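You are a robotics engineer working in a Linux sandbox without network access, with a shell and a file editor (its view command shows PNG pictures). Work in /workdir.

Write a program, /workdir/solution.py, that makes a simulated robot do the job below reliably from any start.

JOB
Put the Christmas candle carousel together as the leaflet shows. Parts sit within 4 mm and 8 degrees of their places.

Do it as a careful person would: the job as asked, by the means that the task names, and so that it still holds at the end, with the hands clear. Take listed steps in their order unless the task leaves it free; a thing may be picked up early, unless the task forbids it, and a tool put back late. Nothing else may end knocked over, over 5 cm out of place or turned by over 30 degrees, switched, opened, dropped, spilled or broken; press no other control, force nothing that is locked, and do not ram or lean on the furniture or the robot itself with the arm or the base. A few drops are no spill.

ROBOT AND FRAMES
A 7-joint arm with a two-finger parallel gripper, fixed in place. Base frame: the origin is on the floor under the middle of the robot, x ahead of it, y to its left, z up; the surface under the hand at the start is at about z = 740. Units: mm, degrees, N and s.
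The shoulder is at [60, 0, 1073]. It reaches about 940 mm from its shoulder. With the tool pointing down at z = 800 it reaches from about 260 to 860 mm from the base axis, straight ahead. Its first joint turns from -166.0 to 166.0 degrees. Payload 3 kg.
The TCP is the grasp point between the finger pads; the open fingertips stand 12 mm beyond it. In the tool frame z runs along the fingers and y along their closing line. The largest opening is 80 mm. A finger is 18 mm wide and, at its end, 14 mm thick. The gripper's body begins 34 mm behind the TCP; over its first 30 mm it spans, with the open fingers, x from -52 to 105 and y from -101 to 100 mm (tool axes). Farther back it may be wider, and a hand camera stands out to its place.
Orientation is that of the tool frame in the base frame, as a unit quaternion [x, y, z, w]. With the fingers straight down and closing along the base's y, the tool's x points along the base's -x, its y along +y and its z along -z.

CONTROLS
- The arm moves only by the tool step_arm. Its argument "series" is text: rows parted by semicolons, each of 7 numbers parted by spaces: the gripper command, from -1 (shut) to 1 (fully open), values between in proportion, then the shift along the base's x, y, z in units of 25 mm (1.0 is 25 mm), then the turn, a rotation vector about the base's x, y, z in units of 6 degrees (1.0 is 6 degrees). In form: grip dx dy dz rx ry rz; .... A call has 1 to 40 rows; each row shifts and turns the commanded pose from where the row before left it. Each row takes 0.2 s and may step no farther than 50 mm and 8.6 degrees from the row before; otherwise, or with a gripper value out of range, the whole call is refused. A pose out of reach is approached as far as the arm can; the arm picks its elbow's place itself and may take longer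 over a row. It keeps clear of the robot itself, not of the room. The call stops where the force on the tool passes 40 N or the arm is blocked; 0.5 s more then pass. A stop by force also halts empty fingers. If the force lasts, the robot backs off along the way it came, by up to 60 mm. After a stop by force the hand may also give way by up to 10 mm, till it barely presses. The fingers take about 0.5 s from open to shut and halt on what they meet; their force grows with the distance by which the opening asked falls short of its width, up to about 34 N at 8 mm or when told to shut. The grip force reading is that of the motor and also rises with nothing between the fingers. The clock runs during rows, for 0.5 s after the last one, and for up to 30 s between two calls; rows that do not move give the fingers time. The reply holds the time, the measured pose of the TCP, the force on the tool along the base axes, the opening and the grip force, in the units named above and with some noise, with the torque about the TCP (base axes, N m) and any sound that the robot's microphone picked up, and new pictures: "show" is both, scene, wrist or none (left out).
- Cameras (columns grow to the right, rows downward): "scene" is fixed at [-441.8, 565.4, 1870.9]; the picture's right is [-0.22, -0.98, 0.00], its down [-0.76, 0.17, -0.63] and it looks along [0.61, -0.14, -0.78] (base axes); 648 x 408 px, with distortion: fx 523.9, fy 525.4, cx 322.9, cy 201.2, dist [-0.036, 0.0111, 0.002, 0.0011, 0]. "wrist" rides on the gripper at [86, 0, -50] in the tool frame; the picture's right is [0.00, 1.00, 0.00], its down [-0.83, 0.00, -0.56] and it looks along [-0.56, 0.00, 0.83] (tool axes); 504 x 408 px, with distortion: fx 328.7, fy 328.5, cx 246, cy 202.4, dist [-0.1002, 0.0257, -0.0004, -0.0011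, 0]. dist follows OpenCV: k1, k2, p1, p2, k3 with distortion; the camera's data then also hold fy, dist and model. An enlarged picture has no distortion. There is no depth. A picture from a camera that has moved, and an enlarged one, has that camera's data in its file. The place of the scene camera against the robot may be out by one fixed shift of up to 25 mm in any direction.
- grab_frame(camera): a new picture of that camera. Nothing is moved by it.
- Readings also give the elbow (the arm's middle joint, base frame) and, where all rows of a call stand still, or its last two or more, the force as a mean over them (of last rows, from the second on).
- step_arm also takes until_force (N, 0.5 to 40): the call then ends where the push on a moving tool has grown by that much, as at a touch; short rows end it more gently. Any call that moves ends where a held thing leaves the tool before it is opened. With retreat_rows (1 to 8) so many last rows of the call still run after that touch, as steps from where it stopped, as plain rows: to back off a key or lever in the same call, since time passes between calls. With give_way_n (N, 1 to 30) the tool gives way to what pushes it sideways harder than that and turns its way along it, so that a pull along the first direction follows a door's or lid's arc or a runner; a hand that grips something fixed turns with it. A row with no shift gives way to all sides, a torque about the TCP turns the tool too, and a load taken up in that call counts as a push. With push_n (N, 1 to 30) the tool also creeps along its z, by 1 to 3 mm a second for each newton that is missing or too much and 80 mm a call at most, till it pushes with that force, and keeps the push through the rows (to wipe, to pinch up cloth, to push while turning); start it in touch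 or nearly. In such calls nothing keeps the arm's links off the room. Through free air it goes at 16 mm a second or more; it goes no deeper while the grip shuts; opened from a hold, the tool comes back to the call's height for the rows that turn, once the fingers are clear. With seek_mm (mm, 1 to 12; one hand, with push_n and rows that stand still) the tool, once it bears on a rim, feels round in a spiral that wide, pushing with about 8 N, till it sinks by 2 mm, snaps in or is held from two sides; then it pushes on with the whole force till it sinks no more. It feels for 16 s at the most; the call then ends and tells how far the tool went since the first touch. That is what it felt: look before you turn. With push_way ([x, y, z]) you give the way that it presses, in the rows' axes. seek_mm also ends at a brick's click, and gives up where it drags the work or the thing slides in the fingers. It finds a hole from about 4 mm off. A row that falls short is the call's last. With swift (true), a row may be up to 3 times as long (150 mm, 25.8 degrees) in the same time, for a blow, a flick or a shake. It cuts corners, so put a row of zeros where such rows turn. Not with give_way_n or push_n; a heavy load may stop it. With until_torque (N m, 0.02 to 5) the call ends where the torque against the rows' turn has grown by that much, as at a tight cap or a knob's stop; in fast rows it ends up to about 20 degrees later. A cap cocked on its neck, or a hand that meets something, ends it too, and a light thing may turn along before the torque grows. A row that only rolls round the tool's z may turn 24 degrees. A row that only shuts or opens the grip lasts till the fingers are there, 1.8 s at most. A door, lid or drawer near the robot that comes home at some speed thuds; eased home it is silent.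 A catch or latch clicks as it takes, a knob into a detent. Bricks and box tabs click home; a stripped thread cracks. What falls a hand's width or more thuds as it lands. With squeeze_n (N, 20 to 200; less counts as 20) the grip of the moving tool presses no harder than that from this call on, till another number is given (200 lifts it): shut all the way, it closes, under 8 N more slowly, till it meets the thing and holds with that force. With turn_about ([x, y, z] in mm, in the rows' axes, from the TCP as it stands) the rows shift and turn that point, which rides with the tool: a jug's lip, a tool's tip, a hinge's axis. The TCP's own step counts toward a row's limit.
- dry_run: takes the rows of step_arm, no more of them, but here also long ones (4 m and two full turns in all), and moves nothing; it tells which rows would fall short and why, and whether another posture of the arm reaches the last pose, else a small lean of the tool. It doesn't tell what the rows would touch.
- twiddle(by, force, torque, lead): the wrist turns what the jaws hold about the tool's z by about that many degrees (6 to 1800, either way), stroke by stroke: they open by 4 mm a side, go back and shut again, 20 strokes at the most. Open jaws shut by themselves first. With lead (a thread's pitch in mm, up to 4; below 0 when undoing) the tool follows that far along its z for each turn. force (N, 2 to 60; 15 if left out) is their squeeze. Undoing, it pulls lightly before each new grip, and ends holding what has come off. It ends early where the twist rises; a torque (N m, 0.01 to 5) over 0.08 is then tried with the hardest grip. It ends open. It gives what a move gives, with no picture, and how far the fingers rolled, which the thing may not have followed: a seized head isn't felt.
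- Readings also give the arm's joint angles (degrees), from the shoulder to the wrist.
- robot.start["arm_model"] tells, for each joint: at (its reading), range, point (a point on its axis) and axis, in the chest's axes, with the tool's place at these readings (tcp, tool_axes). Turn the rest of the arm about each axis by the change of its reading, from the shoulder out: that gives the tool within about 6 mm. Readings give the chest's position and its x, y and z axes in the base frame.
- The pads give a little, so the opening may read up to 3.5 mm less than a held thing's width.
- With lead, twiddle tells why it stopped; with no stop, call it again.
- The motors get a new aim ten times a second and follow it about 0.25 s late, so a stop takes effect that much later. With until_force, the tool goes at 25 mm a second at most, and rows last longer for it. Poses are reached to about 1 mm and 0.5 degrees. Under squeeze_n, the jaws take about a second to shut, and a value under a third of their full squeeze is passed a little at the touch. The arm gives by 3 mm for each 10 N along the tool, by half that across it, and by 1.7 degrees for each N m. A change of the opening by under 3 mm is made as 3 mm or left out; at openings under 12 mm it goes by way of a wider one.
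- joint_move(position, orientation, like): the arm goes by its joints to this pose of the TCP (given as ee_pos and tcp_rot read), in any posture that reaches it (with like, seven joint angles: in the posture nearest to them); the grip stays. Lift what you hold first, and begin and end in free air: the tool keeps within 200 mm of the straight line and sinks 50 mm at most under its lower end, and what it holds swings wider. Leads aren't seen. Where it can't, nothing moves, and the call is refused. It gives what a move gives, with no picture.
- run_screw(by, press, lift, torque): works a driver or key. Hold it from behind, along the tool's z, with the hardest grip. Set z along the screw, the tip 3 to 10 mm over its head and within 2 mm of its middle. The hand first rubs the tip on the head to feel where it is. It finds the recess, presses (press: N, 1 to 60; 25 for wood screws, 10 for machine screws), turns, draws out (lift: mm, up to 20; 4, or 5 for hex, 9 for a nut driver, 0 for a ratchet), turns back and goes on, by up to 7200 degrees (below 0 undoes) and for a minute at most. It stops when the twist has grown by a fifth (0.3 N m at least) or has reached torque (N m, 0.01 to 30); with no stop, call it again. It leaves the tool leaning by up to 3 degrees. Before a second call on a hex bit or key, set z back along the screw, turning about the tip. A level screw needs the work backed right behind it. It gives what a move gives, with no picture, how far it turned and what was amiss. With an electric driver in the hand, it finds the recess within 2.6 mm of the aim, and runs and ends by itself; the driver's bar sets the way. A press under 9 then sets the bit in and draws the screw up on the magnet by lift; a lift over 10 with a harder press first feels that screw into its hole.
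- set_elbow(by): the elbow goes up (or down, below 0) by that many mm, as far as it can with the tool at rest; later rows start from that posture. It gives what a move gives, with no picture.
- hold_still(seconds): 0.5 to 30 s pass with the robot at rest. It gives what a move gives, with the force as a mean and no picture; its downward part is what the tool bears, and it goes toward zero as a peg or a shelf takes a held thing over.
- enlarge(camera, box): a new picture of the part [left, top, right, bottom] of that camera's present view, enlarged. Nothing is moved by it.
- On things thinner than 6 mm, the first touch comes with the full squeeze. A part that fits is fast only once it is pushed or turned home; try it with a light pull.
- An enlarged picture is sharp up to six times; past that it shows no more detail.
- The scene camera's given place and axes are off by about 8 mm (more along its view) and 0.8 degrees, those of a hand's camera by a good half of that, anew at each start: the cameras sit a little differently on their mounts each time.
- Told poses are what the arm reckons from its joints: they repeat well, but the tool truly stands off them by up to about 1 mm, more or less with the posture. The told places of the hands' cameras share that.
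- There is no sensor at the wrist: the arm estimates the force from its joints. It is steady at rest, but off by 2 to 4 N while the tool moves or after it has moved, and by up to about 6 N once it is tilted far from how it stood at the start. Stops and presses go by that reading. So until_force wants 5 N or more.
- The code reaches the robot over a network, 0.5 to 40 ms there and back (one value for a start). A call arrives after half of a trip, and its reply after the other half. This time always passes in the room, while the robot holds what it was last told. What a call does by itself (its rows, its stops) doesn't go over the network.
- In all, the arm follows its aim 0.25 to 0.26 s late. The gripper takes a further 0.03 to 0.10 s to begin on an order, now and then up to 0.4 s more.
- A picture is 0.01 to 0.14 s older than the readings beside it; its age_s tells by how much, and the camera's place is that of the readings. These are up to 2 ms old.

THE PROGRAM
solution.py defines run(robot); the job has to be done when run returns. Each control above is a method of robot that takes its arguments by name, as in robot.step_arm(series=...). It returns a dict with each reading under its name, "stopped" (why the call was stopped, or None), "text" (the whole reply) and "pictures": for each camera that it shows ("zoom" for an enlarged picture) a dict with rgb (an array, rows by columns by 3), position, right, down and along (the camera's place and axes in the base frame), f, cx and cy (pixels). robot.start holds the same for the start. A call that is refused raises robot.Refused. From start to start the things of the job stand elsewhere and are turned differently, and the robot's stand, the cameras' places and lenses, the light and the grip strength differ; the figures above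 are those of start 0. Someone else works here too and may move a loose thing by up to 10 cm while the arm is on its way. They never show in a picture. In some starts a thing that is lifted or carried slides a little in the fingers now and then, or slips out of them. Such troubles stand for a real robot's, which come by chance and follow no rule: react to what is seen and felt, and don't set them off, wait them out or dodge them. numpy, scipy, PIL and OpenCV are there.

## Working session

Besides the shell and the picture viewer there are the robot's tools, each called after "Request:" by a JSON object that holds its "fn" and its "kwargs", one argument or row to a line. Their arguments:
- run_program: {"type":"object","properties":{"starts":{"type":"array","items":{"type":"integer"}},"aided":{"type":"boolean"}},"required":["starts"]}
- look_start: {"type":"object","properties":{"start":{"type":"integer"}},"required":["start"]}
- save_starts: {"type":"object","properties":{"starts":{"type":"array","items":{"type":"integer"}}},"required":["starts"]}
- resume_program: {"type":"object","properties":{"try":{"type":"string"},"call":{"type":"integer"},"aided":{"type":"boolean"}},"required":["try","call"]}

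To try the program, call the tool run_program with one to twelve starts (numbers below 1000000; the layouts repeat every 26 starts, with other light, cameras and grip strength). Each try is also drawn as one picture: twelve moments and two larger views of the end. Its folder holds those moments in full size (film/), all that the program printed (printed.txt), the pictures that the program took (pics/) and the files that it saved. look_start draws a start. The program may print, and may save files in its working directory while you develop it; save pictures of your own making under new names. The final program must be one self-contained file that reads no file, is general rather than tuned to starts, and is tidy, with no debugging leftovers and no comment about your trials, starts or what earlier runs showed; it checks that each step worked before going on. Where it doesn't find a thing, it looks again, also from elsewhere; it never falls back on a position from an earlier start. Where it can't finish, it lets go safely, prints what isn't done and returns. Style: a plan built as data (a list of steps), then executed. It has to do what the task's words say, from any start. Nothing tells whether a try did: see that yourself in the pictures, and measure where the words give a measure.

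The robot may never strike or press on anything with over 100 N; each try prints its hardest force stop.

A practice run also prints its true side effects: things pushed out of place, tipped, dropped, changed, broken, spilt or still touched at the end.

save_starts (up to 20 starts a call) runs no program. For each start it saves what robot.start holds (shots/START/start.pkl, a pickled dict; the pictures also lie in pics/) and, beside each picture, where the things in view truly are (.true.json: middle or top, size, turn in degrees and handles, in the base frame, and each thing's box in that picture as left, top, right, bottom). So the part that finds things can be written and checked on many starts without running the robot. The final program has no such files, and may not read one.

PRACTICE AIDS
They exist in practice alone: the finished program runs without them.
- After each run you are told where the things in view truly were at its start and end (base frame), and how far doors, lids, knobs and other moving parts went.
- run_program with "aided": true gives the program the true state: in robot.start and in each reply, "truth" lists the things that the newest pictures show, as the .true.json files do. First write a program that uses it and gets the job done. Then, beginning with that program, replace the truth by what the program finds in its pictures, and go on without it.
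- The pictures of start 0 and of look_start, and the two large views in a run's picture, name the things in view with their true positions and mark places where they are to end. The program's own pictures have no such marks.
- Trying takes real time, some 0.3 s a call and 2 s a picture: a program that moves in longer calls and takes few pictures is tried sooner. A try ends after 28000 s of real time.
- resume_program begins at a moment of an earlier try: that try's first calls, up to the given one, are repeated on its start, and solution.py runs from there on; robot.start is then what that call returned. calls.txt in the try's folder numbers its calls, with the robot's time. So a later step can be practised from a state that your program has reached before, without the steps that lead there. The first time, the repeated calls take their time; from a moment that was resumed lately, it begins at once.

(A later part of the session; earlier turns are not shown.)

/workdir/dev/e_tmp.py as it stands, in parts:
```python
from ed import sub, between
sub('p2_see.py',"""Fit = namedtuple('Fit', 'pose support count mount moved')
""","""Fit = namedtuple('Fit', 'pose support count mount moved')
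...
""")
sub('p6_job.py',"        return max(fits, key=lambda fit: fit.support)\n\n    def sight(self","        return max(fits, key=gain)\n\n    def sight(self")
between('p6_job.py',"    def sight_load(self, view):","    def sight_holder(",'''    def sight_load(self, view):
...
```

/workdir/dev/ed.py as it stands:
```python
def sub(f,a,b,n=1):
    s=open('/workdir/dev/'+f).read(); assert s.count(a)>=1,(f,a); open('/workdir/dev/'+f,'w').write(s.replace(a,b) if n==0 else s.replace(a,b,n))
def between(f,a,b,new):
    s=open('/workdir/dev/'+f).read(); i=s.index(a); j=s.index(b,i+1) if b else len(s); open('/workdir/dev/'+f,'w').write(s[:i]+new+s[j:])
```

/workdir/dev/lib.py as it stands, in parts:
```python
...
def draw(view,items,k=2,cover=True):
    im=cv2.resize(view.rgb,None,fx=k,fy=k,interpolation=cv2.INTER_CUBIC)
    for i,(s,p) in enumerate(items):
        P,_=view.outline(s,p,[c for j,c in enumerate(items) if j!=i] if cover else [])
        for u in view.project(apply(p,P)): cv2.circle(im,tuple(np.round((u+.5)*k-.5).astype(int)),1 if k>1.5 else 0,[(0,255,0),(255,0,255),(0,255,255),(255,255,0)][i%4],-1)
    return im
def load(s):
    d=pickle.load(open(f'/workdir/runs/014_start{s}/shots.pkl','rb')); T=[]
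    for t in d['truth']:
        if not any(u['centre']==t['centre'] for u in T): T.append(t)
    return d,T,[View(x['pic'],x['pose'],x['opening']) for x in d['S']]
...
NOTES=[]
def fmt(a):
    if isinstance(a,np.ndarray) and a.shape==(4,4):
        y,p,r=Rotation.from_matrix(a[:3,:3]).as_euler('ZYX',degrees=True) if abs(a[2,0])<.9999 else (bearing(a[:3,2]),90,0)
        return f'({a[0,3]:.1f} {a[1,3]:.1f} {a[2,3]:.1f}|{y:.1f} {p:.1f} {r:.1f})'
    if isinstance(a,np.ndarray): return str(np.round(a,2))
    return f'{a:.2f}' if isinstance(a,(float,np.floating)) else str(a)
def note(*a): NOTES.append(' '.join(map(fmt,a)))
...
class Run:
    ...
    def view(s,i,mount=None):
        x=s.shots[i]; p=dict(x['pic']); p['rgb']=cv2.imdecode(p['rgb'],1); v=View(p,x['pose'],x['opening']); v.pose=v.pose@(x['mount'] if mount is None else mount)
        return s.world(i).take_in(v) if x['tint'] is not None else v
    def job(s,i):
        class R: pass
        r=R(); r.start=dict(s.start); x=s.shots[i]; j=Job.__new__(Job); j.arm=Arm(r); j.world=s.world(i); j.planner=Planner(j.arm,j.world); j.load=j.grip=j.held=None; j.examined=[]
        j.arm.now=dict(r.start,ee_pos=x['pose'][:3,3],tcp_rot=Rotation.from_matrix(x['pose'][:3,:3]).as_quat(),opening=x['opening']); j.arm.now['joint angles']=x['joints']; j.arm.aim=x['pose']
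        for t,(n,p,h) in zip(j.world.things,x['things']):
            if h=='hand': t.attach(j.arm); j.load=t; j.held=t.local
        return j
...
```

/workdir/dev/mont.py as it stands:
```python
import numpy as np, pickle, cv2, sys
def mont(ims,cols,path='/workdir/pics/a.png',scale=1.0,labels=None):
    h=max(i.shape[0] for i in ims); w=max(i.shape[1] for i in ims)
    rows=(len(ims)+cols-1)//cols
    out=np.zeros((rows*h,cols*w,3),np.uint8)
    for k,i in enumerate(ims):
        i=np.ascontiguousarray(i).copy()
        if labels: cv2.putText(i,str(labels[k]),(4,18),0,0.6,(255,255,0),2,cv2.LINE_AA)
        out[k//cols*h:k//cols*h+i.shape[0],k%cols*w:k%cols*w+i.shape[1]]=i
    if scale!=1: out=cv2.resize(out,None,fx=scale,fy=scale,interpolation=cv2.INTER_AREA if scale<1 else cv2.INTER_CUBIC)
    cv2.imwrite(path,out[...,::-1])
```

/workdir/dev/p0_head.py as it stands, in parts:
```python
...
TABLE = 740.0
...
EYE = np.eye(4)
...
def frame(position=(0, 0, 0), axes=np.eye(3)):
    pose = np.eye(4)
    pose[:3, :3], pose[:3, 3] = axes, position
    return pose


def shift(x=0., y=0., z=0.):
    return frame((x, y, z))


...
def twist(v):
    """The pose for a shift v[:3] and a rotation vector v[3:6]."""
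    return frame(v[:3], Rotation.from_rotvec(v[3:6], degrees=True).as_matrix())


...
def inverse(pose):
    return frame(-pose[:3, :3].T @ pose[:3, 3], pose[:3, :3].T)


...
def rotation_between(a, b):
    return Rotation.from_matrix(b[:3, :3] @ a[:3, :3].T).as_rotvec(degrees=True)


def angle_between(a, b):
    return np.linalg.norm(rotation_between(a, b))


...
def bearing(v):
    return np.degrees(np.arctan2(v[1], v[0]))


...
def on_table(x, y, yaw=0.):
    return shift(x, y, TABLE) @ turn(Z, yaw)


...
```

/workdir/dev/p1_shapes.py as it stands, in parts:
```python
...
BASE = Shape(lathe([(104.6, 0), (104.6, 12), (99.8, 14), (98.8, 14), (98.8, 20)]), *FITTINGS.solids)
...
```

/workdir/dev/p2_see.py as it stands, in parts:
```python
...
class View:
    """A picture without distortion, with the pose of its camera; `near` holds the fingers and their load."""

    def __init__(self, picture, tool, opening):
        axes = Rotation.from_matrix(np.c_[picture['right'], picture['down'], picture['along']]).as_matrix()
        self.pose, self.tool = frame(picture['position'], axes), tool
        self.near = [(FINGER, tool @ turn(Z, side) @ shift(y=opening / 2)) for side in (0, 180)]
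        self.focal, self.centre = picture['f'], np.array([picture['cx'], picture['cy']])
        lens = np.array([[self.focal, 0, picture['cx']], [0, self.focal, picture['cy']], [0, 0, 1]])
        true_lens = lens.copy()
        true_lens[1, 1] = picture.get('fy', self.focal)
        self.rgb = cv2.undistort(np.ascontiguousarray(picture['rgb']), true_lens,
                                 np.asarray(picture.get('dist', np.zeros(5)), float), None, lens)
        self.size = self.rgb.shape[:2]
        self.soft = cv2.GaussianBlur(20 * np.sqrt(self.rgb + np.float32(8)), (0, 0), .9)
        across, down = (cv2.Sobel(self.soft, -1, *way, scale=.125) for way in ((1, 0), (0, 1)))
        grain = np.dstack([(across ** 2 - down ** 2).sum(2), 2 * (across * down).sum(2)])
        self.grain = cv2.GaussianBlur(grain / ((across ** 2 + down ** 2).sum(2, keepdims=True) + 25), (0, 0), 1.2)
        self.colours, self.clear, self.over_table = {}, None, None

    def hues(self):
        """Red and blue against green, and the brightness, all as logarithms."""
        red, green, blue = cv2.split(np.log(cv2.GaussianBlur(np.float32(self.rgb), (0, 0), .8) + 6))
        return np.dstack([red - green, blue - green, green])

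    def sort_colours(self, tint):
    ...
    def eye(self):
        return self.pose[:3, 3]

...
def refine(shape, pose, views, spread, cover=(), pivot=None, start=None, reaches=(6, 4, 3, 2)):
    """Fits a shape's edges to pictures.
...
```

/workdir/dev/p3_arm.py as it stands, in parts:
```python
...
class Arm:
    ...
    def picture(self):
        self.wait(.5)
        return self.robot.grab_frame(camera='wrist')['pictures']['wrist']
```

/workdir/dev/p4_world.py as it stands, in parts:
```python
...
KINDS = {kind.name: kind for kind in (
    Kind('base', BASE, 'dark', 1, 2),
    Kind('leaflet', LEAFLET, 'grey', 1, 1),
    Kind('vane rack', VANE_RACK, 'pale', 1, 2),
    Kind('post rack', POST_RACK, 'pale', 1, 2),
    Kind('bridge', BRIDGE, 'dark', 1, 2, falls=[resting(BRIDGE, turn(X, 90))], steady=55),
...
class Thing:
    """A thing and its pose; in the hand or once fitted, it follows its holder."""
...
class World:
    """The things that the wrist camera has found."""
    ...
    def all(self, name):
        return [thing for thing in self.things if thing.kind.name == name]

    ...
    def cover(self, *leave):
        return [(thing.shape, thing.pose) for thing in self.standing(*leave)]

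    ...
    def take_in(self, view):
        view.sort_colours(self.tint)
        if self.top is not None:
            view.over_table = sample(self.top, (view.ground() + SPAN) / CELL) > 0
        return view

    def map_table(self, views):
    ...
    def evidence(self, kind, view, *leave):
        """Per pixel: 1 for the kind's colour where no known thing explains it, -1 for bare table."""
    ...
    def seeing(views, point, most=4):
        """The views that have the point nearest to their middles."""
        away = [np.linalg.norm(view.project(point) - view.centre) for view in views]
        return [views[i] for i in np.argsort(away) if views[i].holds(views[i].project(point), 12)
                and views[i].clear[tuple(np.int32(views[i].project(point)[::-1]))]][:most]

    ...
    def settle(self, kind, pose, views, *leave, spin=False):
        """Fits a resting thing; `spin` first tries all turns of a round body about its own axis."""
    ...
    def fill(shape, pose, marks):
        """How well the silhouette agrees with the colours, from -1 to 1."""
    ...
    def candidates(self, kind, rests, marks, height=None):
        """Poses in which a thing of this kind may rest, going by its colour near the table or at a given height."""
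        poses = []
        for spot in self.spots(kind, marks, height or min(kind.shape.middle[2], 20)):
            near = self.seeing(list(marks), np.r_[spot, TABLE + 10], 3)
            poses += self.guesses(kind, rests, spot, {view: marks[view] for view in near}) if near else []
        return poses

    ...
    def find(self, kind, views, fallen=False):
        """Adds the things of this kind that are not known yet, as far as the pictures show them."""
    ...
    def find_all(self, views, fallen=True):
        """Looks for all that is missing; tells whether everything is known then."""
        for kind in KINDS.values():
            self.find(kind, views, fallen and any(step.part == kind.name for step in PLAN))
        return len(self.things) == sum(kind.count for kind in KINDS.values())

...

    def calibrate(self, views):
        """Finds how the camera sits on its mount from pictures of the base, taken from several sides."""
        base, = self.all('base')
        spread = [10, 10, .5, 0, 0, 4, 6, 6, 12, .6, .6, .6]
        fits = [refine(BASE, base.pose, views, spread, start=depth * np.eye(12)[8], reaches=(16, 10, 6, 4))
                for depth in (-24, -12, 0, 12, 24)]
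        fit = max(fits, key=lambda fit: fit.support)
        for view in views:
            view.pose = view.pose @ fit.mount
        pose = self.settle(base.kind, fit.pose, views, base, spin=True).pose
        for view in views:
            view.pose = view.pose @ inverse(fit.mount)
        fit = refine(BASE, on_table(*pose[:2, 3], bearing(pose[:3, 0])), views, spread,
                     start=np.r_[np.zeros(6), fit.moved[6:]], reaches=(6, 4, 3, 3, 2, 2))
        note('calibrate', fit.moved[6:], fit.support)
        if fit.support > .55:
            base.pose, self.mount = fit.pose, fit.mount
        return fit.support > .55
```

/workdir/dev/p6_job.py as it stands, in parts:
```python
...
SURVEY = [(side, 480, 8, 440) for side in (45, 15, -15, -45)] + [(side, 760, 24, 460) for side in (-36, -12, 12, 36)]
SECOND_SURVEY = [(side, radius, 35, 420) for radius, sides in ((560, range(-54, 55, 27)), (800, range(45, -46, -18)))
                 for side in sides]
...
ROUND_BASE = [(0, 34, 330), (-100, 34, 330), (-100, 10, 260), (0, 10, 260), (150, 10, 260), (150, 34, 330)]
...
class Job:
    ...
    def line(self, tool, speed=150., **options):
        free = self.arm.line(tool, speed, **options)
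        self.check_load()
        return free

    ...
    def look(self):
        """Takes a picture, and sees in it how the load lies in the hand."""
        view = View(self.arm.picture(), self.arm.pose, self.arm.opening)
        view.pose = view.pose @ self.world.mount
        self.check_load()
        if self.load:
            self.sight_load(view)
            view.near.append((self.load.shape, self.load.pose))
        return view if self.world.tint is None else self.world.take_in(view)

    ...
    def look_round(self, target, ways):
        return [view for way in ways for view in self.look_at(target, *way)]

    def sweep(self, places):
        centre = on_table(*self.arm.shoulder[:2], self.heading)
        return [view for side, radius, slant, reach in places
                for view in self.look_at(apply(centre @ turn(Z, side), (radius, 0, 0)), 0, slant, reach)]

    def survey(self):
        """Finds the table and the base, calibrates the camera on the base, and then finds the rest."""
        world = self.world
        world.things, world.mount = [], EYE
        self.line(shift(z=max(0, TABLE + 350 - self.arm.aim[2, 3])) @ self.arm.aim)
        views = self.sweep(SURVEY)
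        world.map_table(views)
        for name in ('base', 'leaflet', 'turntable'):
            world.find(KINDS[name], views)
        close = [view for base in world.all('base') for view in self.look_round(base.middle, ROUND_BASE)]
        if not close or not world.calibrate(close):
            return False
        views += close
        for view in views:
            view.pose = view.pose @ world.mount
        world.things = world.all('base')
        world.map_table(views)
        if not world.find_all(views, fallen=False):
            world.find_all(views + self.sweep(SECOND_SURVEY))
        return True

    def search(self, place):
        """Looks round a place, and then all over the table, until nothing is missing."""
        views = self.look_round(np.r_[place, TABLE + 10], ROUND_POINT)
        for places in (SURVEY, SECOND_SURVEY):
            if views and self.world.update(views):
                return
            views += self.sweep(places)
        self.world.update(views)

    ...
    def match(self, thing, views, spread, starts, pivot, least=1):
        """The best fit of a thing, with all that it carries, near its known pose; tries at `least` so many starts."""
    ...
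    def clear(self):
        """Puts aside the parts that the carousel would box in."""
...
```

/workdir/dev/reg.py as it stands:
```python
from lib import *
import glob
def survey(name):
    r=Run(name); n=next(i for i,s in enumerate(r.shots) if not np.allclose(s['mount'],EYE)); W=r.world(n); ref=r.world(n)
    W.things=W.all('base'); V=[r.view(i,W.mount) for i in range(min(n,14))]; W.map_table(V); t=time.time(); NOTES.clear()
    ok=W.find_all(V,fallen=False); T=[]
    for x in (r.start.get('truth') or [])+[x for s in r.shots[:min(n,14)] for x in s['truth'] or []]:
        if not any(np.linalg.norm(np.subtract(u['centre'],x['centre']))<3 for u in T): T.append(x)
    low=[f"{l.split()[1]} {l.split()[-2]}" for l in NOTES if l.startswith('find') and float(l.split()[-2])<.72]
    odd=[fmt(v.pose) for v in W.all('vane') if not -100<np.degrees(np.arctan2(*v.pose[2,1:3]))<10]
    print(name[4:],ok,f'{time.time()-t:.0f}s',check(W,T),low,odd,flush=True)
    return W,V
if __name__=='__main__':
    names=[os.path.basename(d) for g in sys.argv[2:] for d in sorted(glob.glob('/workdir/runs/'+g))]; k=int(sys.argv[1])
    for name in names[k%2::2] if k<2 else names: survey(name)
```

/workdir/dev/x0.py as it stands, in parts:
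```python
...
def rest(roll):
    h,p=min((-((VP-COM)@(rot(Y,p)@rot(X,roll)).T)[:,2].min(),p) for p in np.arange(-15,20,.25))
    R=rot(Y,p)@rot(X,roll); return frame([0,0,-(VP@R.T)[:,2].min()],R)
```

```bash
cd /workdir/dev; cat > cal2.py <<'E'
from lib import *
for n,b in (('031_start151',(417,417,-45)),('031_start157',(478,-5,-12)),('031_start150',(420,430,-62)),('029_start126',None)):
    r=Run(n); W=World(); views=[r.view(i,EYE) for i in range(8)]
    W.map_table(views)
    marks={v:W.evidence(KINDS['base'],v) for v in views}
    c=W.candidates(KINDS['base'],[EYE],marks)
    print(n,[(fmt(p),round(W.fill(BASE,p,marks),2)) for p in c])
    p=max(c,key=lambda p:W.fill(BASE,p,marks)); W.things=[Thing(KINDS['base'],p)]
    NOTES.clear(); t=time.time(); W.calibrate(W.seeing(views,p[:3,3],8)); print(NOTES,fmt(W.things[0].pose),b,time.time()-t)
E
python3 cal2.py
```

```text
031_start151 [('(422.0 410.0 740.0|0.0 0.0 0.0)', np.float64(0.87))]
['calibrate [  5.28   1.06 -12.7   -0.12   0.41  -0.06] 0.63'] (415.9 416.0 740.0|135.0 0.0 0.0) (417, 417, -45) 1.878793716430664
031_start157 [('(477.0 -3.0 740.0|0.0 0.0 0.0)', np.float64(0.82))]
['calibrate [ 0.89 -2.19 18.91 -0.56 -0.18  0.02] 0.73'] (477.7 -2.9 740.0|-12.0 0.0 0.0) (478, -5, -12) 1.812455654144287
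031_start150 [('(418.0 435.0 740.0|0.0 0.0 0.0)', np.float64(0.89))]
['calibrate [-5.53  2.71  9.47  0.5  -0.1  -0.35] 0.68'] (419.7 429.2 740.2|117.8 0.0 0.0) (420, 430, -62) 1.2222120761871338
029_start126 [('(410.0 507.0 740.0|0.0 0.0 0.0)', np.float64(0.86))]
['calibrate [ -3.35  -1.83 -10.97   0.06  -0.03   0.05] 0.69'] (412.9 503.9 740.2|140.2 0.0 0.0) None 2.0674548149108887
```

```bash
cd /workdir/dev; python3 - <<'E'
from ed import *
sub('p2_see.py','''    """A picture without distortion, with the pose of its camera; `near` holds the fingers and their load."""
''','''    """A picture without distortion, with its camera's told and true pose; `near` holds the fingers and their load."""
''')
sub('p2_see.py',"        self.pose, self.tool = frame(picture['position'], axes), tool\n","        self.told = self.pose = frame(picture['position'], axes)\n        self.tool = tool\n")
sub('p2_see.py','''    def hues(self):''','''    def mounted(self, mount):
        """Takes the camera to sit that far off its told pose."""
        self.pose = self.told @ mount
        return self

    def hues(self):''')
sub('p4_world.py',"        view.sort_colours(self.tint)\n","        view.mounted(self.mount).sort_colours(self.tint)\n")
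between('p4_world.py','    def calibrate(self, views):','        note(\'calibrate\'','''    def find_base(self, views):
        """Finds the base by its colour alone, since edges are no guide until the camera has been calibrated."""
        kind = KINDS['base']
        marks = {view: self.evidence(kind, view) for view in views}
        pose = max(self.candidates(kind, kind.rests, marks), key=lambda pose: self.fill(BASE, pose, marks), default=EYE)
        note('base', pose, self.fill(BASE, pose, marks))
        self.things = [Thing(kind, pose)] if self.fill(BASE, pose, marks) > .4 else []
        return bool(self.things)

    def calibrate(self, views):
        """Finds how the camera sits on its mount from pictures of the base, taken from several sides."""
        def mounted(mount):
            return [view.mounted(mount) for view in views]

        base, = self.all('base')
        spread = [10, 10, .5, 0, 0, 4, 6, 6, 12, .6, .6, .6]
        fits = [refine(BASE, base.pose, mounted(EYE), spread, start=depth * np.eye(12)[8], reaches=(16, 10, 6, 4))
                for depth in range(-36, 37, 12)]
        fit = max(fits, key=lambda fit: fit.support)
        pose = self.settle(base.kind, fit.pose, mounted(fit.mount), base, spin=True).pose
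        fit = refine(BASE, on_table(*pose[:2, 3], bearing(pose[:3, 0])), mounted(EYE), spread,
                     start=np.r_[np.zeros(6), fit.moved[6:]], reaches=(6, 4, 3, 3, 2, 2))
''')
sub('p6_job.py',"""        view = View(self.arm.picture(), self.arm.pose, self.arm.opening)
        view.pose = view.pose @ self.world.mount
""","""        view = View(self.arm.picture(), self.arm.pose, self.arm.opening).mounted(self.world.mount)
""")
between('p6_job.py','    def survey(self):','    def search(self, place):','''    def survey(self):
        """Finds the table and the base, calibrates the camera on the base, and then finds the rest."""
        world, views = self.world, []
        world.things, world.mount = [], EYE
        self.line(shift(z=max(0, TABLE + 350 - self.arm.aim[2, 3])) @ self.arm.aim)
        for places in (SURVEY, SECOND_SURVEY):
            views += self.sweep(places)
            world.map_table(views)
            if world.find_base(views):
                break
        else:
            return False
        base, = world.things
        world.calibrate(world.seeing(views, base.middle, 8))
        world.map_table(views)
        for tall in ('leaflet', 'turntable'):
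            world.find(KINDS[tall], views)
        close = self.look_round(base.middle, ROUND_BASE)
        if not close or not world.calibrate(close):
            return False
        views += close
        world.things = [base]
        world.map_table(views)
        if not world.find_all(views, fallen=False):
            world.find_all(views + self.sweep(SECOND_SURVEY))
        return True

''')
E
cat ed.py; grep -n "def calibrate" -A26 p4_world.py; grep -n "def survey" -A32 p6_job.py | tail -8; grep -n "\.pose = v\|v.pose *=" lib.py rep.py reg.py
```

```text
def sub(f,a,b,n=1):
    s=open('/workdir/dev/'+f).read(); assert s.count(a)>=1,(f,a); open('/workdir/dev/'+f,'w').write(s.replace(a,b) if n==0 else s.replace(a,b,n))
def between(f,a,b,new):
    s=open('/workdir/dev/'+f).read(); i=s.index(a); j=s.index(b,i+1) if b else len(s); open('/workdir/dev/'+f,'w').write(s[:i]+new+s[j:])
425:    def calibrate(self, views):
426-        """Finds how the camera sits on its mount from pictures of the base, taken from several sides."""
427-        def mounted(mount):
428-            return [view.mounted(mount) for view in views]
429-
430-        base, = self.all('base')
431-        spread = [10, 10, .5, 0, 0, 4, 6, 6, 12, .6, .6, .6]
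432-        fits = [refine(BASE, base.pose, mounted(EYE), spread, start=depth * np.eye(12)[8], reaches=(16, 10, 6, 4))
433-                for depth in range(-36, 37, 12)]
434-        fit = max(fits, key=lambda fit: fit.support)
435-        pose = self.settle(base.kind, fit.pose, mounted(fit.mount), base, spin=True).pose
436-        fit = refine(BASE, on_table(*pose[:2, 3], bearing(pose[:3, 0])), mounted(EYE), spread,
437-                     start=np.r_[np.zeros(6), fit.moved[6:]], reaches=(6, 4, 3, 3, 2, 2))
438-        note('calibrate', fit.moved[6:], fit.support)
439-        if fit.support > .55:
440-            base.pose, self.mount = fit.pose, fit.mount
441-        return fit.support > .55
442-
443-
145-        return True
146-
147-    def search(self, place):
148-        """Looks round a place, and then all over the table, until nothing is missing."""
149-        views = self.look_round(np.r_[place, TABLE + 10], ROUND_POINT)
150-        for places in (SURVEY, SECOND_SURVEY):
151-            if views and self.world.update(views):
152-                return
lib.py:60:        x=s.shots[i]; p=dict(x['pic']); p['rgb']=cv2.imdecode(p['rgb'],1); v=View(p,x['pose'],x['opening']); v.pose=v.pose@(x['mount'] if mount is None else mount)
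rep.py:13:        v=View(p,tool,opening); v.pose=v.pose@s.W.mount
rep.py:19:        for v in views: v.pose=v.pose@W.mount
```

```bash
cd /workdir/dev; cat > sv.py <<'E'
"""survey test with added mount errors: python3 sv.py PART FULL"""
from lib import *
import glob
part=int(sys.argv[1]); rng=np.random.default_rng(part); full=len(sys.argv)>2
names=[d.split('/')[-1] for d in sorted(glob.glob('/workdir/runs/02[789]_*')+glob.glob('/workdir/runs/031_*'))][part::2]
for n in names:
    r=Run(n)
    if len(r.shots)<30: continue
    k=[i for i,x in enumerate(r.shots) if len(x['things'])>15][0]; ref=r.shots[k]['mount']
    want=twist(np.r_[rng.normal(0,6,2),rng.choice((-1,1))*rng.uniform(15,28),rng.normal(0,.7,3)])   # total error to be found
    extra=ref@inverse(want)
    def view(i,mount):
        x=r.shots[i]; p=dict(x['pic']); p['rgb']=cv2.imdecode(p['rgb'],1); v=View(p,x['pose'],x['opening']); v.told=v.told@extra; return v.mounted(mount)
    j=r.job(0); W=j.world; j.line=lambda *a:True; calls=[]
    j.sweep=lambda places:(calls.append(1),[view(i,W.mount) for i in range(8)])[1]
    j.look_round=lambda *a:(calls.append([t.kind.name for t in W.things]),[W.take_in(view(i,W.mount)) for i in range(8,14)])[1]
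    if not full: W.find_all=lambda *a,**k:True
    NOTES.clear(); ok=j.survey(); d=inverse(ref)@extra@W.mount
    sup=[s.split()[-1] for s in NOTES if s.startswith(('calibrate','base'))]
    bad=not ok or np.linalg.norm(d[:3,3])>1.5 or angle_between(d,EYE)>.25 or len(calls)!=2 or len(calls[1])!=3
    print(n[-3:],'BAD' if bad else 'ok',np.round(want[:3,3]),f'{np.linalg.norm(d[:3,3]):.1f}mm {angle_between(d,EYE):.2f}',*sup,calls if bad else '',len(W.things) if full else '',flush=True)
E
(python3 sv.py 0 > sv0.txt 2>&1 & python3 sv.py 1 > sv1.txt 2>&1; wait); cat sv0.txt sv1.txt | cut -c1-150
```

```text
100 BAD [  1.  -1. -15.] 0.4mm 0.31 0.83 0.70 0.72 [1, ['base', 'leaflet', 'turntable']] 
102 BAD [  6.  -4. -27.] 0.6mm 0.52 0.70 0.66 0.70 [1, ['base', 'leaflet', 'turntable']] 
104 ok [-1. -7. 26.] 0.1mm 0.10 0.78 0.71 0.74  
106 ok [ -1.   8. -24.] 0.0mm 0.02 0.79 0.69 0.73  
108 ok [ -4.  -6. -23.] 0.2mm 0.04 0.79 0.68 0.73  
110 ok [ 3.  1. 19.] 0.1mm 0.16 0.78 0.70 0.75  
112 ok [  9.  -8. -23.] 0.1mm 0.11 0.74 0.73 0.76  
114 BAD [  9.  12. -16.] 0.5mm 0.37 0.68 0.66 0.71 [1, ['base', 'leaflet', 'turntable']] 
116 BAD [-0.  4. 17.] 0.3mm 0.27 0.84 0.73 0.77 [1, ['base', 'leaflet', 'turntable']] 
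118 ok [ -4.  -3. -18.] 0.2mm 0.04 0.83 0.66 0.72  
120 BAD [-2. 10. 20.] 0.5mm 0.24 0.72 0.70 0.43 [1, ['base', 'leaflet', 'turntable']] 
122 BAD [ 6. -4. 21.] 0.4mm 0.44 0.82 0.70 0.72 [1, ['base', 'leaflet', 'turntable']] 
124 ok [-4.  6. 21.] 0.2mm 0.16 0.77 0.66 0.69  
126 BAD [-7. -8. 27.] 0.4mm 0.30 0.80 0.68 0.72 [1, ['base', 'leaflet', 'turntable']] 
128 BAD [ 10.  -2. -28.] 0.4mm 0.31 0.66 0.67 0.73 [1, ['base', 'leaflet', 'turntable']] 
130 ok [ 1. -4. 21.] 0.2mm 0.11 0.77 0.72 0.74  
132 BAD [-1. -6. 27.] 0.8mm 0.60 0.75 0.68 0.70 [1, ['base', 'leaflet', 'turntable']] 
134 ok [  2.  -3. -15.] 0.2mm 0.17 0.84 0.71 0.76  
143 ok [-5.  9. 19.] 0.3mm 0.10 0.80 0.63 0.65  
149 ok [  0.  -9. -27.] 0.2mm 0.03 0.77 0.67 0.72  
153 BAD [ -3.  -6. -19.] 0.5mm 0.37 0.82 0.71 0.72 [1, ['base', 'leaflet', 'turntable']] 
155 BAD [ 6.  8. 22.] 0.7mm 0.43 0.66 0.67 0.25 [1, ['base', 'leaflet', 'turntable']] 
101 ok [  2.   5. -27.] 0.3mm 0.17 0.76 0.66 0.69  
103 ok [  3.   2. -15.] 0.1mm 0.07 0.77 0.67 0.72  
105 ok [ -1.  -3. -17.] 0.1mm 0.04 0.81 0.69 0.69  
107 ok [  0.  -2. -21.] 0.1mm 0.23 0.79 0.73 0.76  
109 BAD [-1. -3. 28.] 0.7mm 0.55 0.75 0.67 0.69 [1, ['base', 'leaflet', 'turntable']] 
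111 ok [ -2.  12. -27.] 0.3mm 0.25 0.76 0.72 0.72  
113 ok [ 1.  1. 23.] 0.1mm 0.03 0.82 0.73 0.75  
115 ok [ 1.  0. 17.] 0.2mm 0.09 0.85 0.69 0.71  
117 ok [ -5.   4. -16.] 0.3mm 0.15 0.84 0.68 0.71  
119 BAD [ -7.  -2. -15.] 0.3mm 0.32 0.81 0.70 0.72 [1, ['base', 'leaflet', 'turntable']] 
121 ok [ 1. -3. 25.] 0.2mm 0.17 0.65 0.74 0.74  
123 ok [-2. -5. 23.] 0.3mm 0.25 0.80 0.71 0.75  
125 BAD [ -9.  -1. -18.] 0.3mm 0.36 0.78 0.64 0.67 [1, ['base', 'leaflet', 'turntable']] 
127 ok [ 5.  4. 17.] 0.0mm 0.01 0.81 0.71 0.74  
129 ok [ 5.  2. 18.] 0.3mm 0.08 0.81 0.71 0.75  
131 ok [  0.  -9. -24.] 0.3mm 0.20 0.76 0.71 0.69  
133 ok [ 4.  7. 18.] 0.2mm 0.14 0.74 0.72 0.74  
135 ok [-4.  1. 25.] 0.1mm 0.07 0.81 0.68 0.71  
148 BAD [-4.  3. 23.] 0.4mm 0.34 0.77 0.73 0.74 [1, ['base', 'leaflet', 'turntable']] 
150 BAD [  4.  15. -16.] 1.3mm 0.22 0.82 0.69 0.25 [1, ['base', 'leaflet', 'turntable']] 
152 ok [ -3.  -2. -25.] 0.2mm 0.20 0.74 0.68 0.74  
154 BAD [-2. -6. 22.] 0.4mm 0.32 0.78 0.74 0.76 [1, ['base', 'leaflet', 'turntable']] 
156 ok [ -0.  -0. -19.] 0.1mm 0.07 0.82 0.67 0.70  
158 ok [-7.  5. 19.] 0.1mm 0.07 0.80 0.72 0.75  
```

```bash
cd /workdir/dev; grep -n "def twist" -A4 p0_head.py; grep -n "def rotation_between" -A3 p0_head.py; python3 - <<'E'
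from ed import *
sub('p4_world.py',"""        fits = [refine(BASE, base.pose, mounted(EYE), spread, start=depth * np.eye(12)[8], reaches=(16, 10, 6, 4))
                for depth in range(-36, 37, 12)]
""","""        starts = [np.r_[np.zeros(6), self.mount[:3, 3] + depth * Z, rotation_between(EYE, self.mount)]
                  for depth in (-24, -12, 0, 12, 24)]
        fits = [refine(BASE, base.pose, mounted(EYE), spread, start=start, reaches=(16, 10, 6, 4)) for start in starts]
""")
E
sed -i 's/angle_between(d,EYE)>.25/angle_between(d,EYE)>.7/' sv.py
(python3 sv.py 0 > sv0.txt 2>&1 & python3 sv.py 1 > sv1.txt 2>&1; wait); cat sv0.txt sv1.txt | grep -c ok;  cat sv0.txt sv1.txt | grep -v " ok" | cut -c1-150; cat sv0.txt sv1.txt | awk '{print $NF}' | sort -n | head -3
```

```text
55:def twist(v):
56-    """The pose for a shift v[:3] and a rotation vector v[3:6]."""
57-    return frame(v[:3], Rotation.from_rotvec(v[3:6], degrees=True).as_matrix())
58-
59-
73:def rotation_between(a, b):
74-    return Rotation.from_matrix(b[:3, :3] @ a[:3, :3].T).as_rotvec(degrees=True)
75-
76-
46
0.65
0.68
0.68
```

```bash
cd /workdir/dev; python3 - <<'E'
import glob,re,numpy as np
from collections import defaultdict
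F=defaultdict(list); S=defaultdict(list); tr=defaultdict(int)
for d in sorted(glob.glob('/workdir/runs/02[789]_*')+glob.glob('/workdir/runs/031_*')):
    L=open(d+'/log.txt').read().split('\n'); cal=[l for l in L if 'calibrate' in l]
    if not cal: continue
    c=cal[0].split()[0]
    for l in L:
        m=re.match(r'\s*(\d+) find ([a-z ]+) \(.*\) ([\d.]+) ([-\d.]+) (\d)',l)
        if m and m[1]==c and L.index(l)>L.index(cal[0]): F[m[2]].append((float(m[3]),float(m[4]),d[-3:]))
        m=re.match(r'\s*(\d+)   sight ([a-z ]+) \(.*\) ([\d.]+) (\d+)',l)
        if m: S[m[2]].append(float(m[3]))
        m=re.match(r'\s*(\d+) TROUBLE (.*)',l)
        if m: tr[m[2]]+=1
for k,v in F.items(): print(k,len(v),'sup',sorted(v)[:4],'merit',[(x[1],x[2]) for x in sorted(v,key=lambda x:x[1])[:4]])
for k,v in S.items(): print(k,len(v),np.percentile(v,[0,.5,2,10,50]).round(2))
for k,v in sorted(tr.items(),key=lambda x:-x[1]): print(v,k)
E
./tr '031*' | cut -c1-170
```

```text
leaflet 46 sup [(0.66, 1.02, '116'), (0.69, 1.07, '121'), (0.72, 1.1, '149'), (0.72, 1.11, '143')] merit [(1.02, '116'), (1.07, '121'), (1.1, '149'), (1.11, '143')]
vane rack 46 sup [(0.43, 0.9, '143'), (0.61, 1.06, '116'), (0.68, 1.16, '149'), (0.68, 1.17, '121')] merit [(0.9, '143'), (1.06, '116'), (1.16, '149'), (1.17, '121')]
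post rack 46 sup [(0.56, 0.97, '143'), (0.62, 1.03, '116'), (0.64, 1.06, '149'), (0.65, 1.06, '133')] merit [(0.97, '143'), (1.03, '116'), (1.06, '133'), (1.06, '149')]
bridge 46 sup [(0.43, 0.78, '143'), (0.48, 0.8, '131'), (0.58, 0.98, '128'), (0.6, 1.0, '149')] merit [(0.78, '143'), (0.8, '131'), (0.95, '113'), (0.97, '105')]
turntable 46 sup [(0.56, 1.03, '143'), (0.6, 1.06, '153'), (0.61, 1.09, '131'), (0.63, 1.1, '116')] merit [(1.03, '143'), (1.06, '153'), (1.09, '131'), (1.1, '116')]
hub 46 sup [(0.43, 0.86, '143'), (0.55, 1.0, '124'), (0.56, 1.02, '155'), (0.56, 1.02, '156')] merit [(0.86, '143'), (1.0, '124'), (1.02, '155'), (1.02, '156')]
candle 92 sup [(0.49, 1.0, '143'), (0.52, 1.03, '143'), (0.59, 1.14, '112'), (0.59, 1.14, '116')] merit [(1.0, '143'), (1.03, '143'), (1.14, '112'), (1.14, '116')]
post 92 sup [(0.45, 0.84, '143'), (0.46, 0.8, '149'), (0.47, 0.75, '143'), (0.5, 0.74, '117')] merit [(0.7, '149'), (0.71, '131'), (0.73, '119'), (0.74, '114')]
tree 92 sup [(0.42, 0.75, '143'), (0.46, 0.82, '143'), (0.54, 0.92, '121'), (0.58, 0.89, '125')] merit [(0.75, '143'), (0.82, '143'), (0.89, '125'), (0.92, '121')]
snowman 46 sup [(0.47, 0.84, '143'), (0.55, 0.93, '125'), (0.59, 0.93, '124'), (0.59, 0.96, '153')] merit [(0.84, '143'), (0.93, '124'), (0.93, '125'), (0.95, '121')]
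vane 276 sup [(0.44, 0.8, '143'), (0.44, 0.87, '143'), (0.53, 0.96, '143'), (0.58, 0.95, '110')] merit [(0.8, '143'), (0.87, '143'), (0.92, '121'), (0.95, '110')]
vane 2565 [0.05 0.21 0.45 0.63 0.72]
turntable 666 [0.59 0.61 0.64 0.69 0.76]
base 955 [0.5  0.56 0.63 0.67 0.73]
snowman 234 [0.38 0.45 0.47 0.53 0.62]
tree 486 [0.34 0.35 0.36 0.67 0.78]
candle 473 [0.17 0.27 0.66 0.72 0.81]
post 455 [0.14 0.59 0.65 0.7  0.77]
bridge 240 [0.56 0.59 0.64 0.7  0.79]
hub 859 [0.04 0.4  0.53 0.59 0.68]
43 something has been moved
28 no candle can be taken
27 no post can be taken
22 the tree is not where it was
12 the vane slipped out of the fingers
6 the vane is not where it was
4 the hub is not where it was
2 the post slipped out of the fingers
2 the candle is not in its seat
2 the bridge slipped out of the fingers
2 the bridge could not be gripped
2 the turntable slipped out of the fingers
1 the candle does not go in
1 the hub could not be gripped
1 the hub slipped out of the fingers
1 the vane could not be gripped

/workdir/runs/031_start143/log.txt: 114 something has been moved
/workdir/runs/031_start143/log.txt: 369 STOP step_arm stopped in row 2: the held thing left the tool
/workdir/runs/031_start143/log.txt: 370 the hub slipped out of the fingers
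/workdir/runs/031_start143/log.txt: 496 something has been moved
/workdir/runs/031_start143/log.txt: 544 the hub is not where it was
/workdir/runs/031_start143/log.txt: 558 unload (731.8 97.5 755.1|-132.4 0.0 -28.0)
/workdir/runs/031_start143/log.txt: 630 the vane could not be gripped
/workdir/runs/031_start143/log.txt: 678 the hub is not where it was
/workdir/runs/031_start149/log.txt: 465 REFUSED joint_move it found no way there; nothing moved
/workdir/runs/031_start149/log.txt: 597 something has been moved
/workdir/runs/031_start149/log.txt: 620 unload (733.9 208.4 755.1|-132.4 0.0 -28.0)
/workdir/runs/031_start149/log.txt: 642 unload (733.9 208.4 755.1|-132.4 0.0 -28.0)
/workdir/runs/031_start149/log.txt: 774 unload (743.8 146.2 755.1|127.6 0.0 -28.0)
/workdir/runs/031_start150/log.txt:  84 STOP joint_move the held thing left the tool; the commanded 
/workdir/runs/031_start150/log.txt:  85 the turntable slipped out of the fingers
/workdir/runs/031_start150/log.txt: 260 STOP step_arm stopped in row 3: it sank and bears again, or 
/workdir/runs/031_start150/log.txt: 350 the hub is not where it was
/workdir/runs/031_start152/log.txt:  57 unload (698.2 -15.0 748.5|50.3 -2.9 -75.0)
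/workdir/runs/031_start152/log.txt: 651 REFUSED joint_move it found no way there; nothing moved
/workdir/runs/031_start153/log.txt:  75 something has been moved
/workdir/runs/031_start153/log.txt: 474 something has been moved
/workdir/runs/031_start153/log.txt: 685 STOP step_arm stopped in row 3: the held thing left the tool
/workdir/runs/031_start153/log.txt: 686 the vane slipped out of the fingers
/workdir/runs/031_start153/log.txt: 714 something has been moved
/workdir/runs/031_start153/log.txt: 724 unload (616.8 71.7 746.9|-141.3 -24.7 -79.8)
/workdir/runs/031_start153/log.txt: 737 the vane is not where it was
/workdir/runs/031_start155/log.txt: 182 something has been moved
/workdir/runs/031_start155/log.txt: 451 something has been moved
/workdir/runs/031_start155/log.txt: 672 STOP joint_move the held thing left the tool; the commanded 
/workdir/runs/031_start155/log.txt: 673 the vane slipped out of the fingers
/workdir/runs/031_start155/log.txt: 713 STOP step_arm stopped in row 3: the held thing left the tool
/workdir/runs/031_start155/log.txt: 714 the vane slipped out of the fingers
/workdir/runs/031_start158/log.txt: 287 something has been moved
/workdir/runs/031_start158/log.txt: 449 something has been moved
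/workdir/runs/031_start158/log.txt: 505 STOP joint_move the held thing left the tool; the commanded 
/workdir/runs/031_start158/log.txt: 506 the vane slipped out of the fingers
/workdir/runs/031_start158/log.txt: 558 STOP joint_move the held thing left the tool; the commanded 
/workdir/runs/031_start158/log.txt: 559 the vane slipped out of the fingers
/workdir/runs/031_start158/log.txt: 595 the vane is not where it was
```

```bash
cd /workdir/dev; python3 - <<'E'
from lib import *
ims=[]
for n in ('031_start143','031_start158'):
    r=Run(n); k=[i for i,x in enumerate(r.shots) if len(x['things'])>15][0]; W=r.world(k)
    views=[W.take_in(r.view(i,W.mount)) for i in range(14)]
    rack,=W.all('vane rack')
    for i,v in enumerate(views):
        f=refine(rack.shape,rack.pose,[v],[5,5,0,0,0,3],W.cover(rack),reaches=(8,5,3,2))
        g=refine(rack.shape,rack.pose,[v],[.01]*6,W.cover(rack),reaches=(2,))
        if f.count>100: print(n[-3:],i,'own',round(f.support,2),f.moved[:6].round(1),'joint',round(g.support,2),f.count,'age',r.shots[i]['pic'].get('age_s'))
    for i in (2,5): ims.append(draw(views[i],W.cover(),1.5)[::-1,::-1])
mont(ims,2)
E
```

```text
143 2 own 0.65 [-2.  -1.1  0.   0.   0.  -0.3] joint 0.27 291 age 0.036
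143 3 own 0.87 [ 0.1 -0.3  0.   0.   0.  -0.3] joint 0.84 284 age 0.037
143 4 own 0.85 [-1.5  3.4  0.   0.   0.  -0.6] joint 0.49 229 age 0.049
143 5 own 0.46 [-2.4 -1.4  0.   0.   0.  -0.9] joint 0.2 141 age 0.027
143 8 own 0.8 [-5.9 -0.8  0.   0.   0.  -0.4] joint 0.22 104 age 0.05
143 9 own 0.69 [-6.7 -0.9  0.   0.   0.  -0.6] joint 0.08 219 age 0.031
143 13 own 0.79 [-6.  -1.1  0.   0.   0.  -0.2] joint 0.24 107 age 0.052
158 2 own 0.93 [-0.1 -0.1  0.   0.   0.  -0. ] joint 0.92 299 age 0.104
158 3 own 0.91 [ 0.4 -0.2  0.   0.   0.  -0. ] joint 0.89 286 age 0.08
158 4 own 0.79 [ 0.3  0.6  0.   0.   0.  -0. ] joint 0.74 262 age 0.097
158 5 own 0.95 [-0.6  0.7  0.   0.   0.  -0. ] joint 0.89 260 age 0.106
158 9 own 0.89 [-1.4  0.3  0.   0.   0.  -0.2] joint 0.79 196 age 0.089
```

View /workdir/pics/a.png

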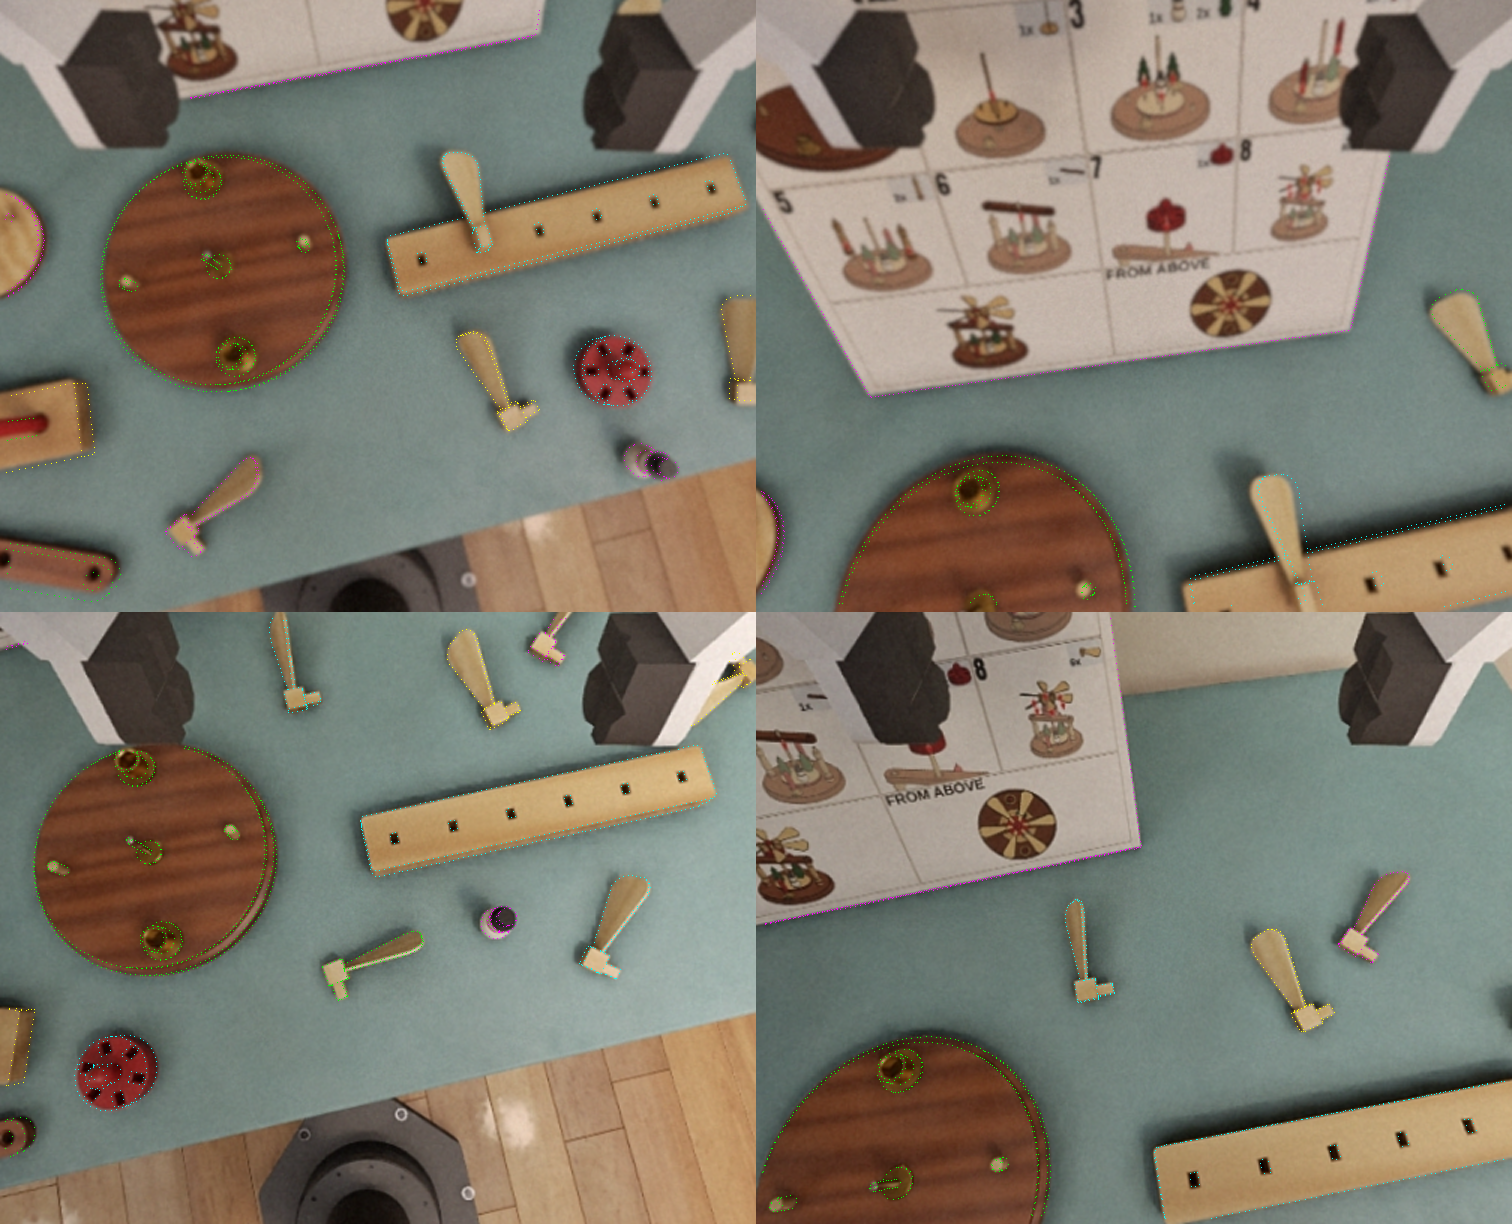

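```bash
cd /workdir/dev; cat > cal3.py <<'E'
from lib import *
import glob
part=int(sys.argv[1])
names=[d.split('/')[-1] for d in sorted(glob.glob('/workdir/runs/02[789]_*')+glob.glob('/workdir/runs/031_*'))][part::2]
for n in names:
    r=Run(n)
    if len(r.shots)<30: continue
    k=[i for i,x in enumerate(r.shots) if len(x['things'])>15][0]; W=r.world(k)
    views=[W.take_in(r.view(i,W.mount)) for i in range(14)]; base,=W.all('base')
    def score():
        [W.take_in(v) for v in views]
        return np.mean([W.settle(t.kind,t.pose,W.seeing(views,t.middle),t).support for t in W.things if t.kind.name in('vane rack','post rack','bridge','hub','vane','tree')])
    def m(): return np.r_[W.mount[:3,3],rotation_between(EYE,W.mount)]
    a=score(); ma=m(); NOTES.clear()
    W.calibrate(W.seeing(views[:8],base.middle,8)+views[8:]); s=NOTES[-1].split()[-1]
    print(n[-3:],f'{a:.2f} {score():.2f}',s,ma.round(1),(m()-ma).round(2),flush=True)
E
(python3 cal3.py 0 > sv0.txt 2>&1 & python3 cal3.py 1 > sv1.txt 2>&1; wait); cat sv0.txt sv1.txt | sort -k2 -n | head -24; cat sv0.txt sv1.txt | awk '{a+=$2;b+=$3} END{print a/NR,b/NR}'; cat sv0.txt sv1.txt | awk '$3<$2-.005'
```

```text
143 0.52 0.68 0.63 [ 0.6  1.7  5.5  0.  -0.3  0.5] [-1.85  0.58  0.03  0.11  0.38 -0.87]
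121 0.65 0.75 0.73 [-2.7  0.2 -1.4 -0.3 -0.   0.2] [ 0.5   0.15  0.1   0.04 -0.1   0.32]
149 0.65 0.73 0.70 [ 3.  -1.6  9.7  0.1 -0.6  0.3] [-1.34 -0.27 -0.18 -0.06  0.27 -0.32]
116 0.67 0.78 0.75 [-3.1 -1.  -8.1  0.  -0.1  0. ] [-0.28 -0.29 -0.07 -0.06  0.06 -0.47]
131 0.67 0.70 0.69 [-1.3  1.1  0.2  0.1 -0.2  0.4] [-0.9   0.14  0.05  0.03  0.17 -0.19]
124 0.69 0.72 0.68 [-2.5 -0.1  1.2 -0.3  0.   0.3] [ 0.09 -0.09 -0.09 -0.02 -0.01 -0.19]
125 0.69 0.70 0.67 [-0.3  2.2  3.4 -0.1 -0.1  0.5] [-0.38  0.32  0.06  0.06  0.08 -0.23]
128 0.69 0.74 0.72 [ 1.6  1.6 -3.8  0.2 -0.1 -0.2] [-0.88 -0.22 -0.04 -0.04  0.17 -0.21]
135 0.69 0.72 0.70 [-3.3  1.1  8.1 -0.1  0.4  0.3] [-0.32 -0.47 -0.1  -0.1   0.07 -0.13]
155 0.69 0.77 0.73 [-0.6  0.7 -8.  -0.1 -0.3  0.7] [-0.67  0.25  0.06  0.05  0.13 -0.32]
156 0.69 0.71 0.69 [-2.4 -0.8  0.6 -0.5 -0.4 -0.1] [ 0.15  0.14  0.13  0.03 -0.03 -0.12]
103 0.70 0.72 0.70 [-1.7 -1.7  0.  -0.4  0.5 -0.2] [ 0.9   0.2   0.05  0.04 -0.17  0.13]
109 0.70 0.71 0.68 [ 1.4  1.8 -4.  -0.3  0.5  0.6] [-0.03 -0.13  0.02 -0.02  0.01 -0.1 ]
153 0.70 0.74 0.70 [-2.9  2.1 -4.3 -0.  -0.1  0.9] [-2.13 -0.11 -0.04 -0.03  0.4  -0.22]
154 0.70 0.78 0.75 [ 3.7 -0.5  0.5  0.1  0.1  0.1] [ 0.79  0.21  0.08  0.04 -0.15  0.22]
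101 0.71 0.71 0.68 [-0.3 -1.9  2.1 -0.3  0.4  0.1] [ 0.42  0.24  0.14  0.05 -0.08  0.14]
105 0.71 0.72 0.69 [-0.7 -1.7  2.8  0.3 -0.3  0.1] [-0.23 -0.02 -0.02 -0.01  0.04 -0.07]
114 0.71 0.73 0.70 [-0.1 -0.4 -0.5 -0.6  0.2  0.3] [ 0.54 -0.13  0.   -0.02 -0.1  -0.14]
117 0.71 0.75 0.70 [ 1.1 -0.6 -6.9  0.  -0.1  0.3] [-0.76  0.13  0.01  0.02  0.15 -0.29]
118 0.72 0.72 0.70 [-0.6 -3.6 -4.7 -0.2 -0.2  0.3] [ 0.24 -0.12 -0.05 -0.03 -0.04  0.01]
120 0.72 0.75 0.72 [ 3.4 -4.1  3.7 -0.4  0.2  0.2] [-0.08 -0.09  0.06 -0.01  0.02 -0.24]
133 0.72 0.76 0.73 [-3.7 -2.2  4.8  0.1 -0.4  0.1] [-0.08 -0.27 -0.13 -0.06  0.01  0.17]
102 0.73 0.73 0.70 [ 3.2 -1.3  0.5  0.3  0.3  0.1] [ 0.23 -0.65 -0.09 -0.13 -0.04 -0.01]
112 0.73 0.78 0.75 [-2.8 -2.8  6.2  0.2 -0.1  0.3] [-1.06 -0.11  0.03 -0.02  0.21 -0.31]
0.716739 0.747174
107 0.75 0.74 0.74 [ 3.8 -1.5 10.6 -0.3 -0.  -0.2] [ 0.27  0.52  0.07  0.11 -0.05  0.1 ]
```

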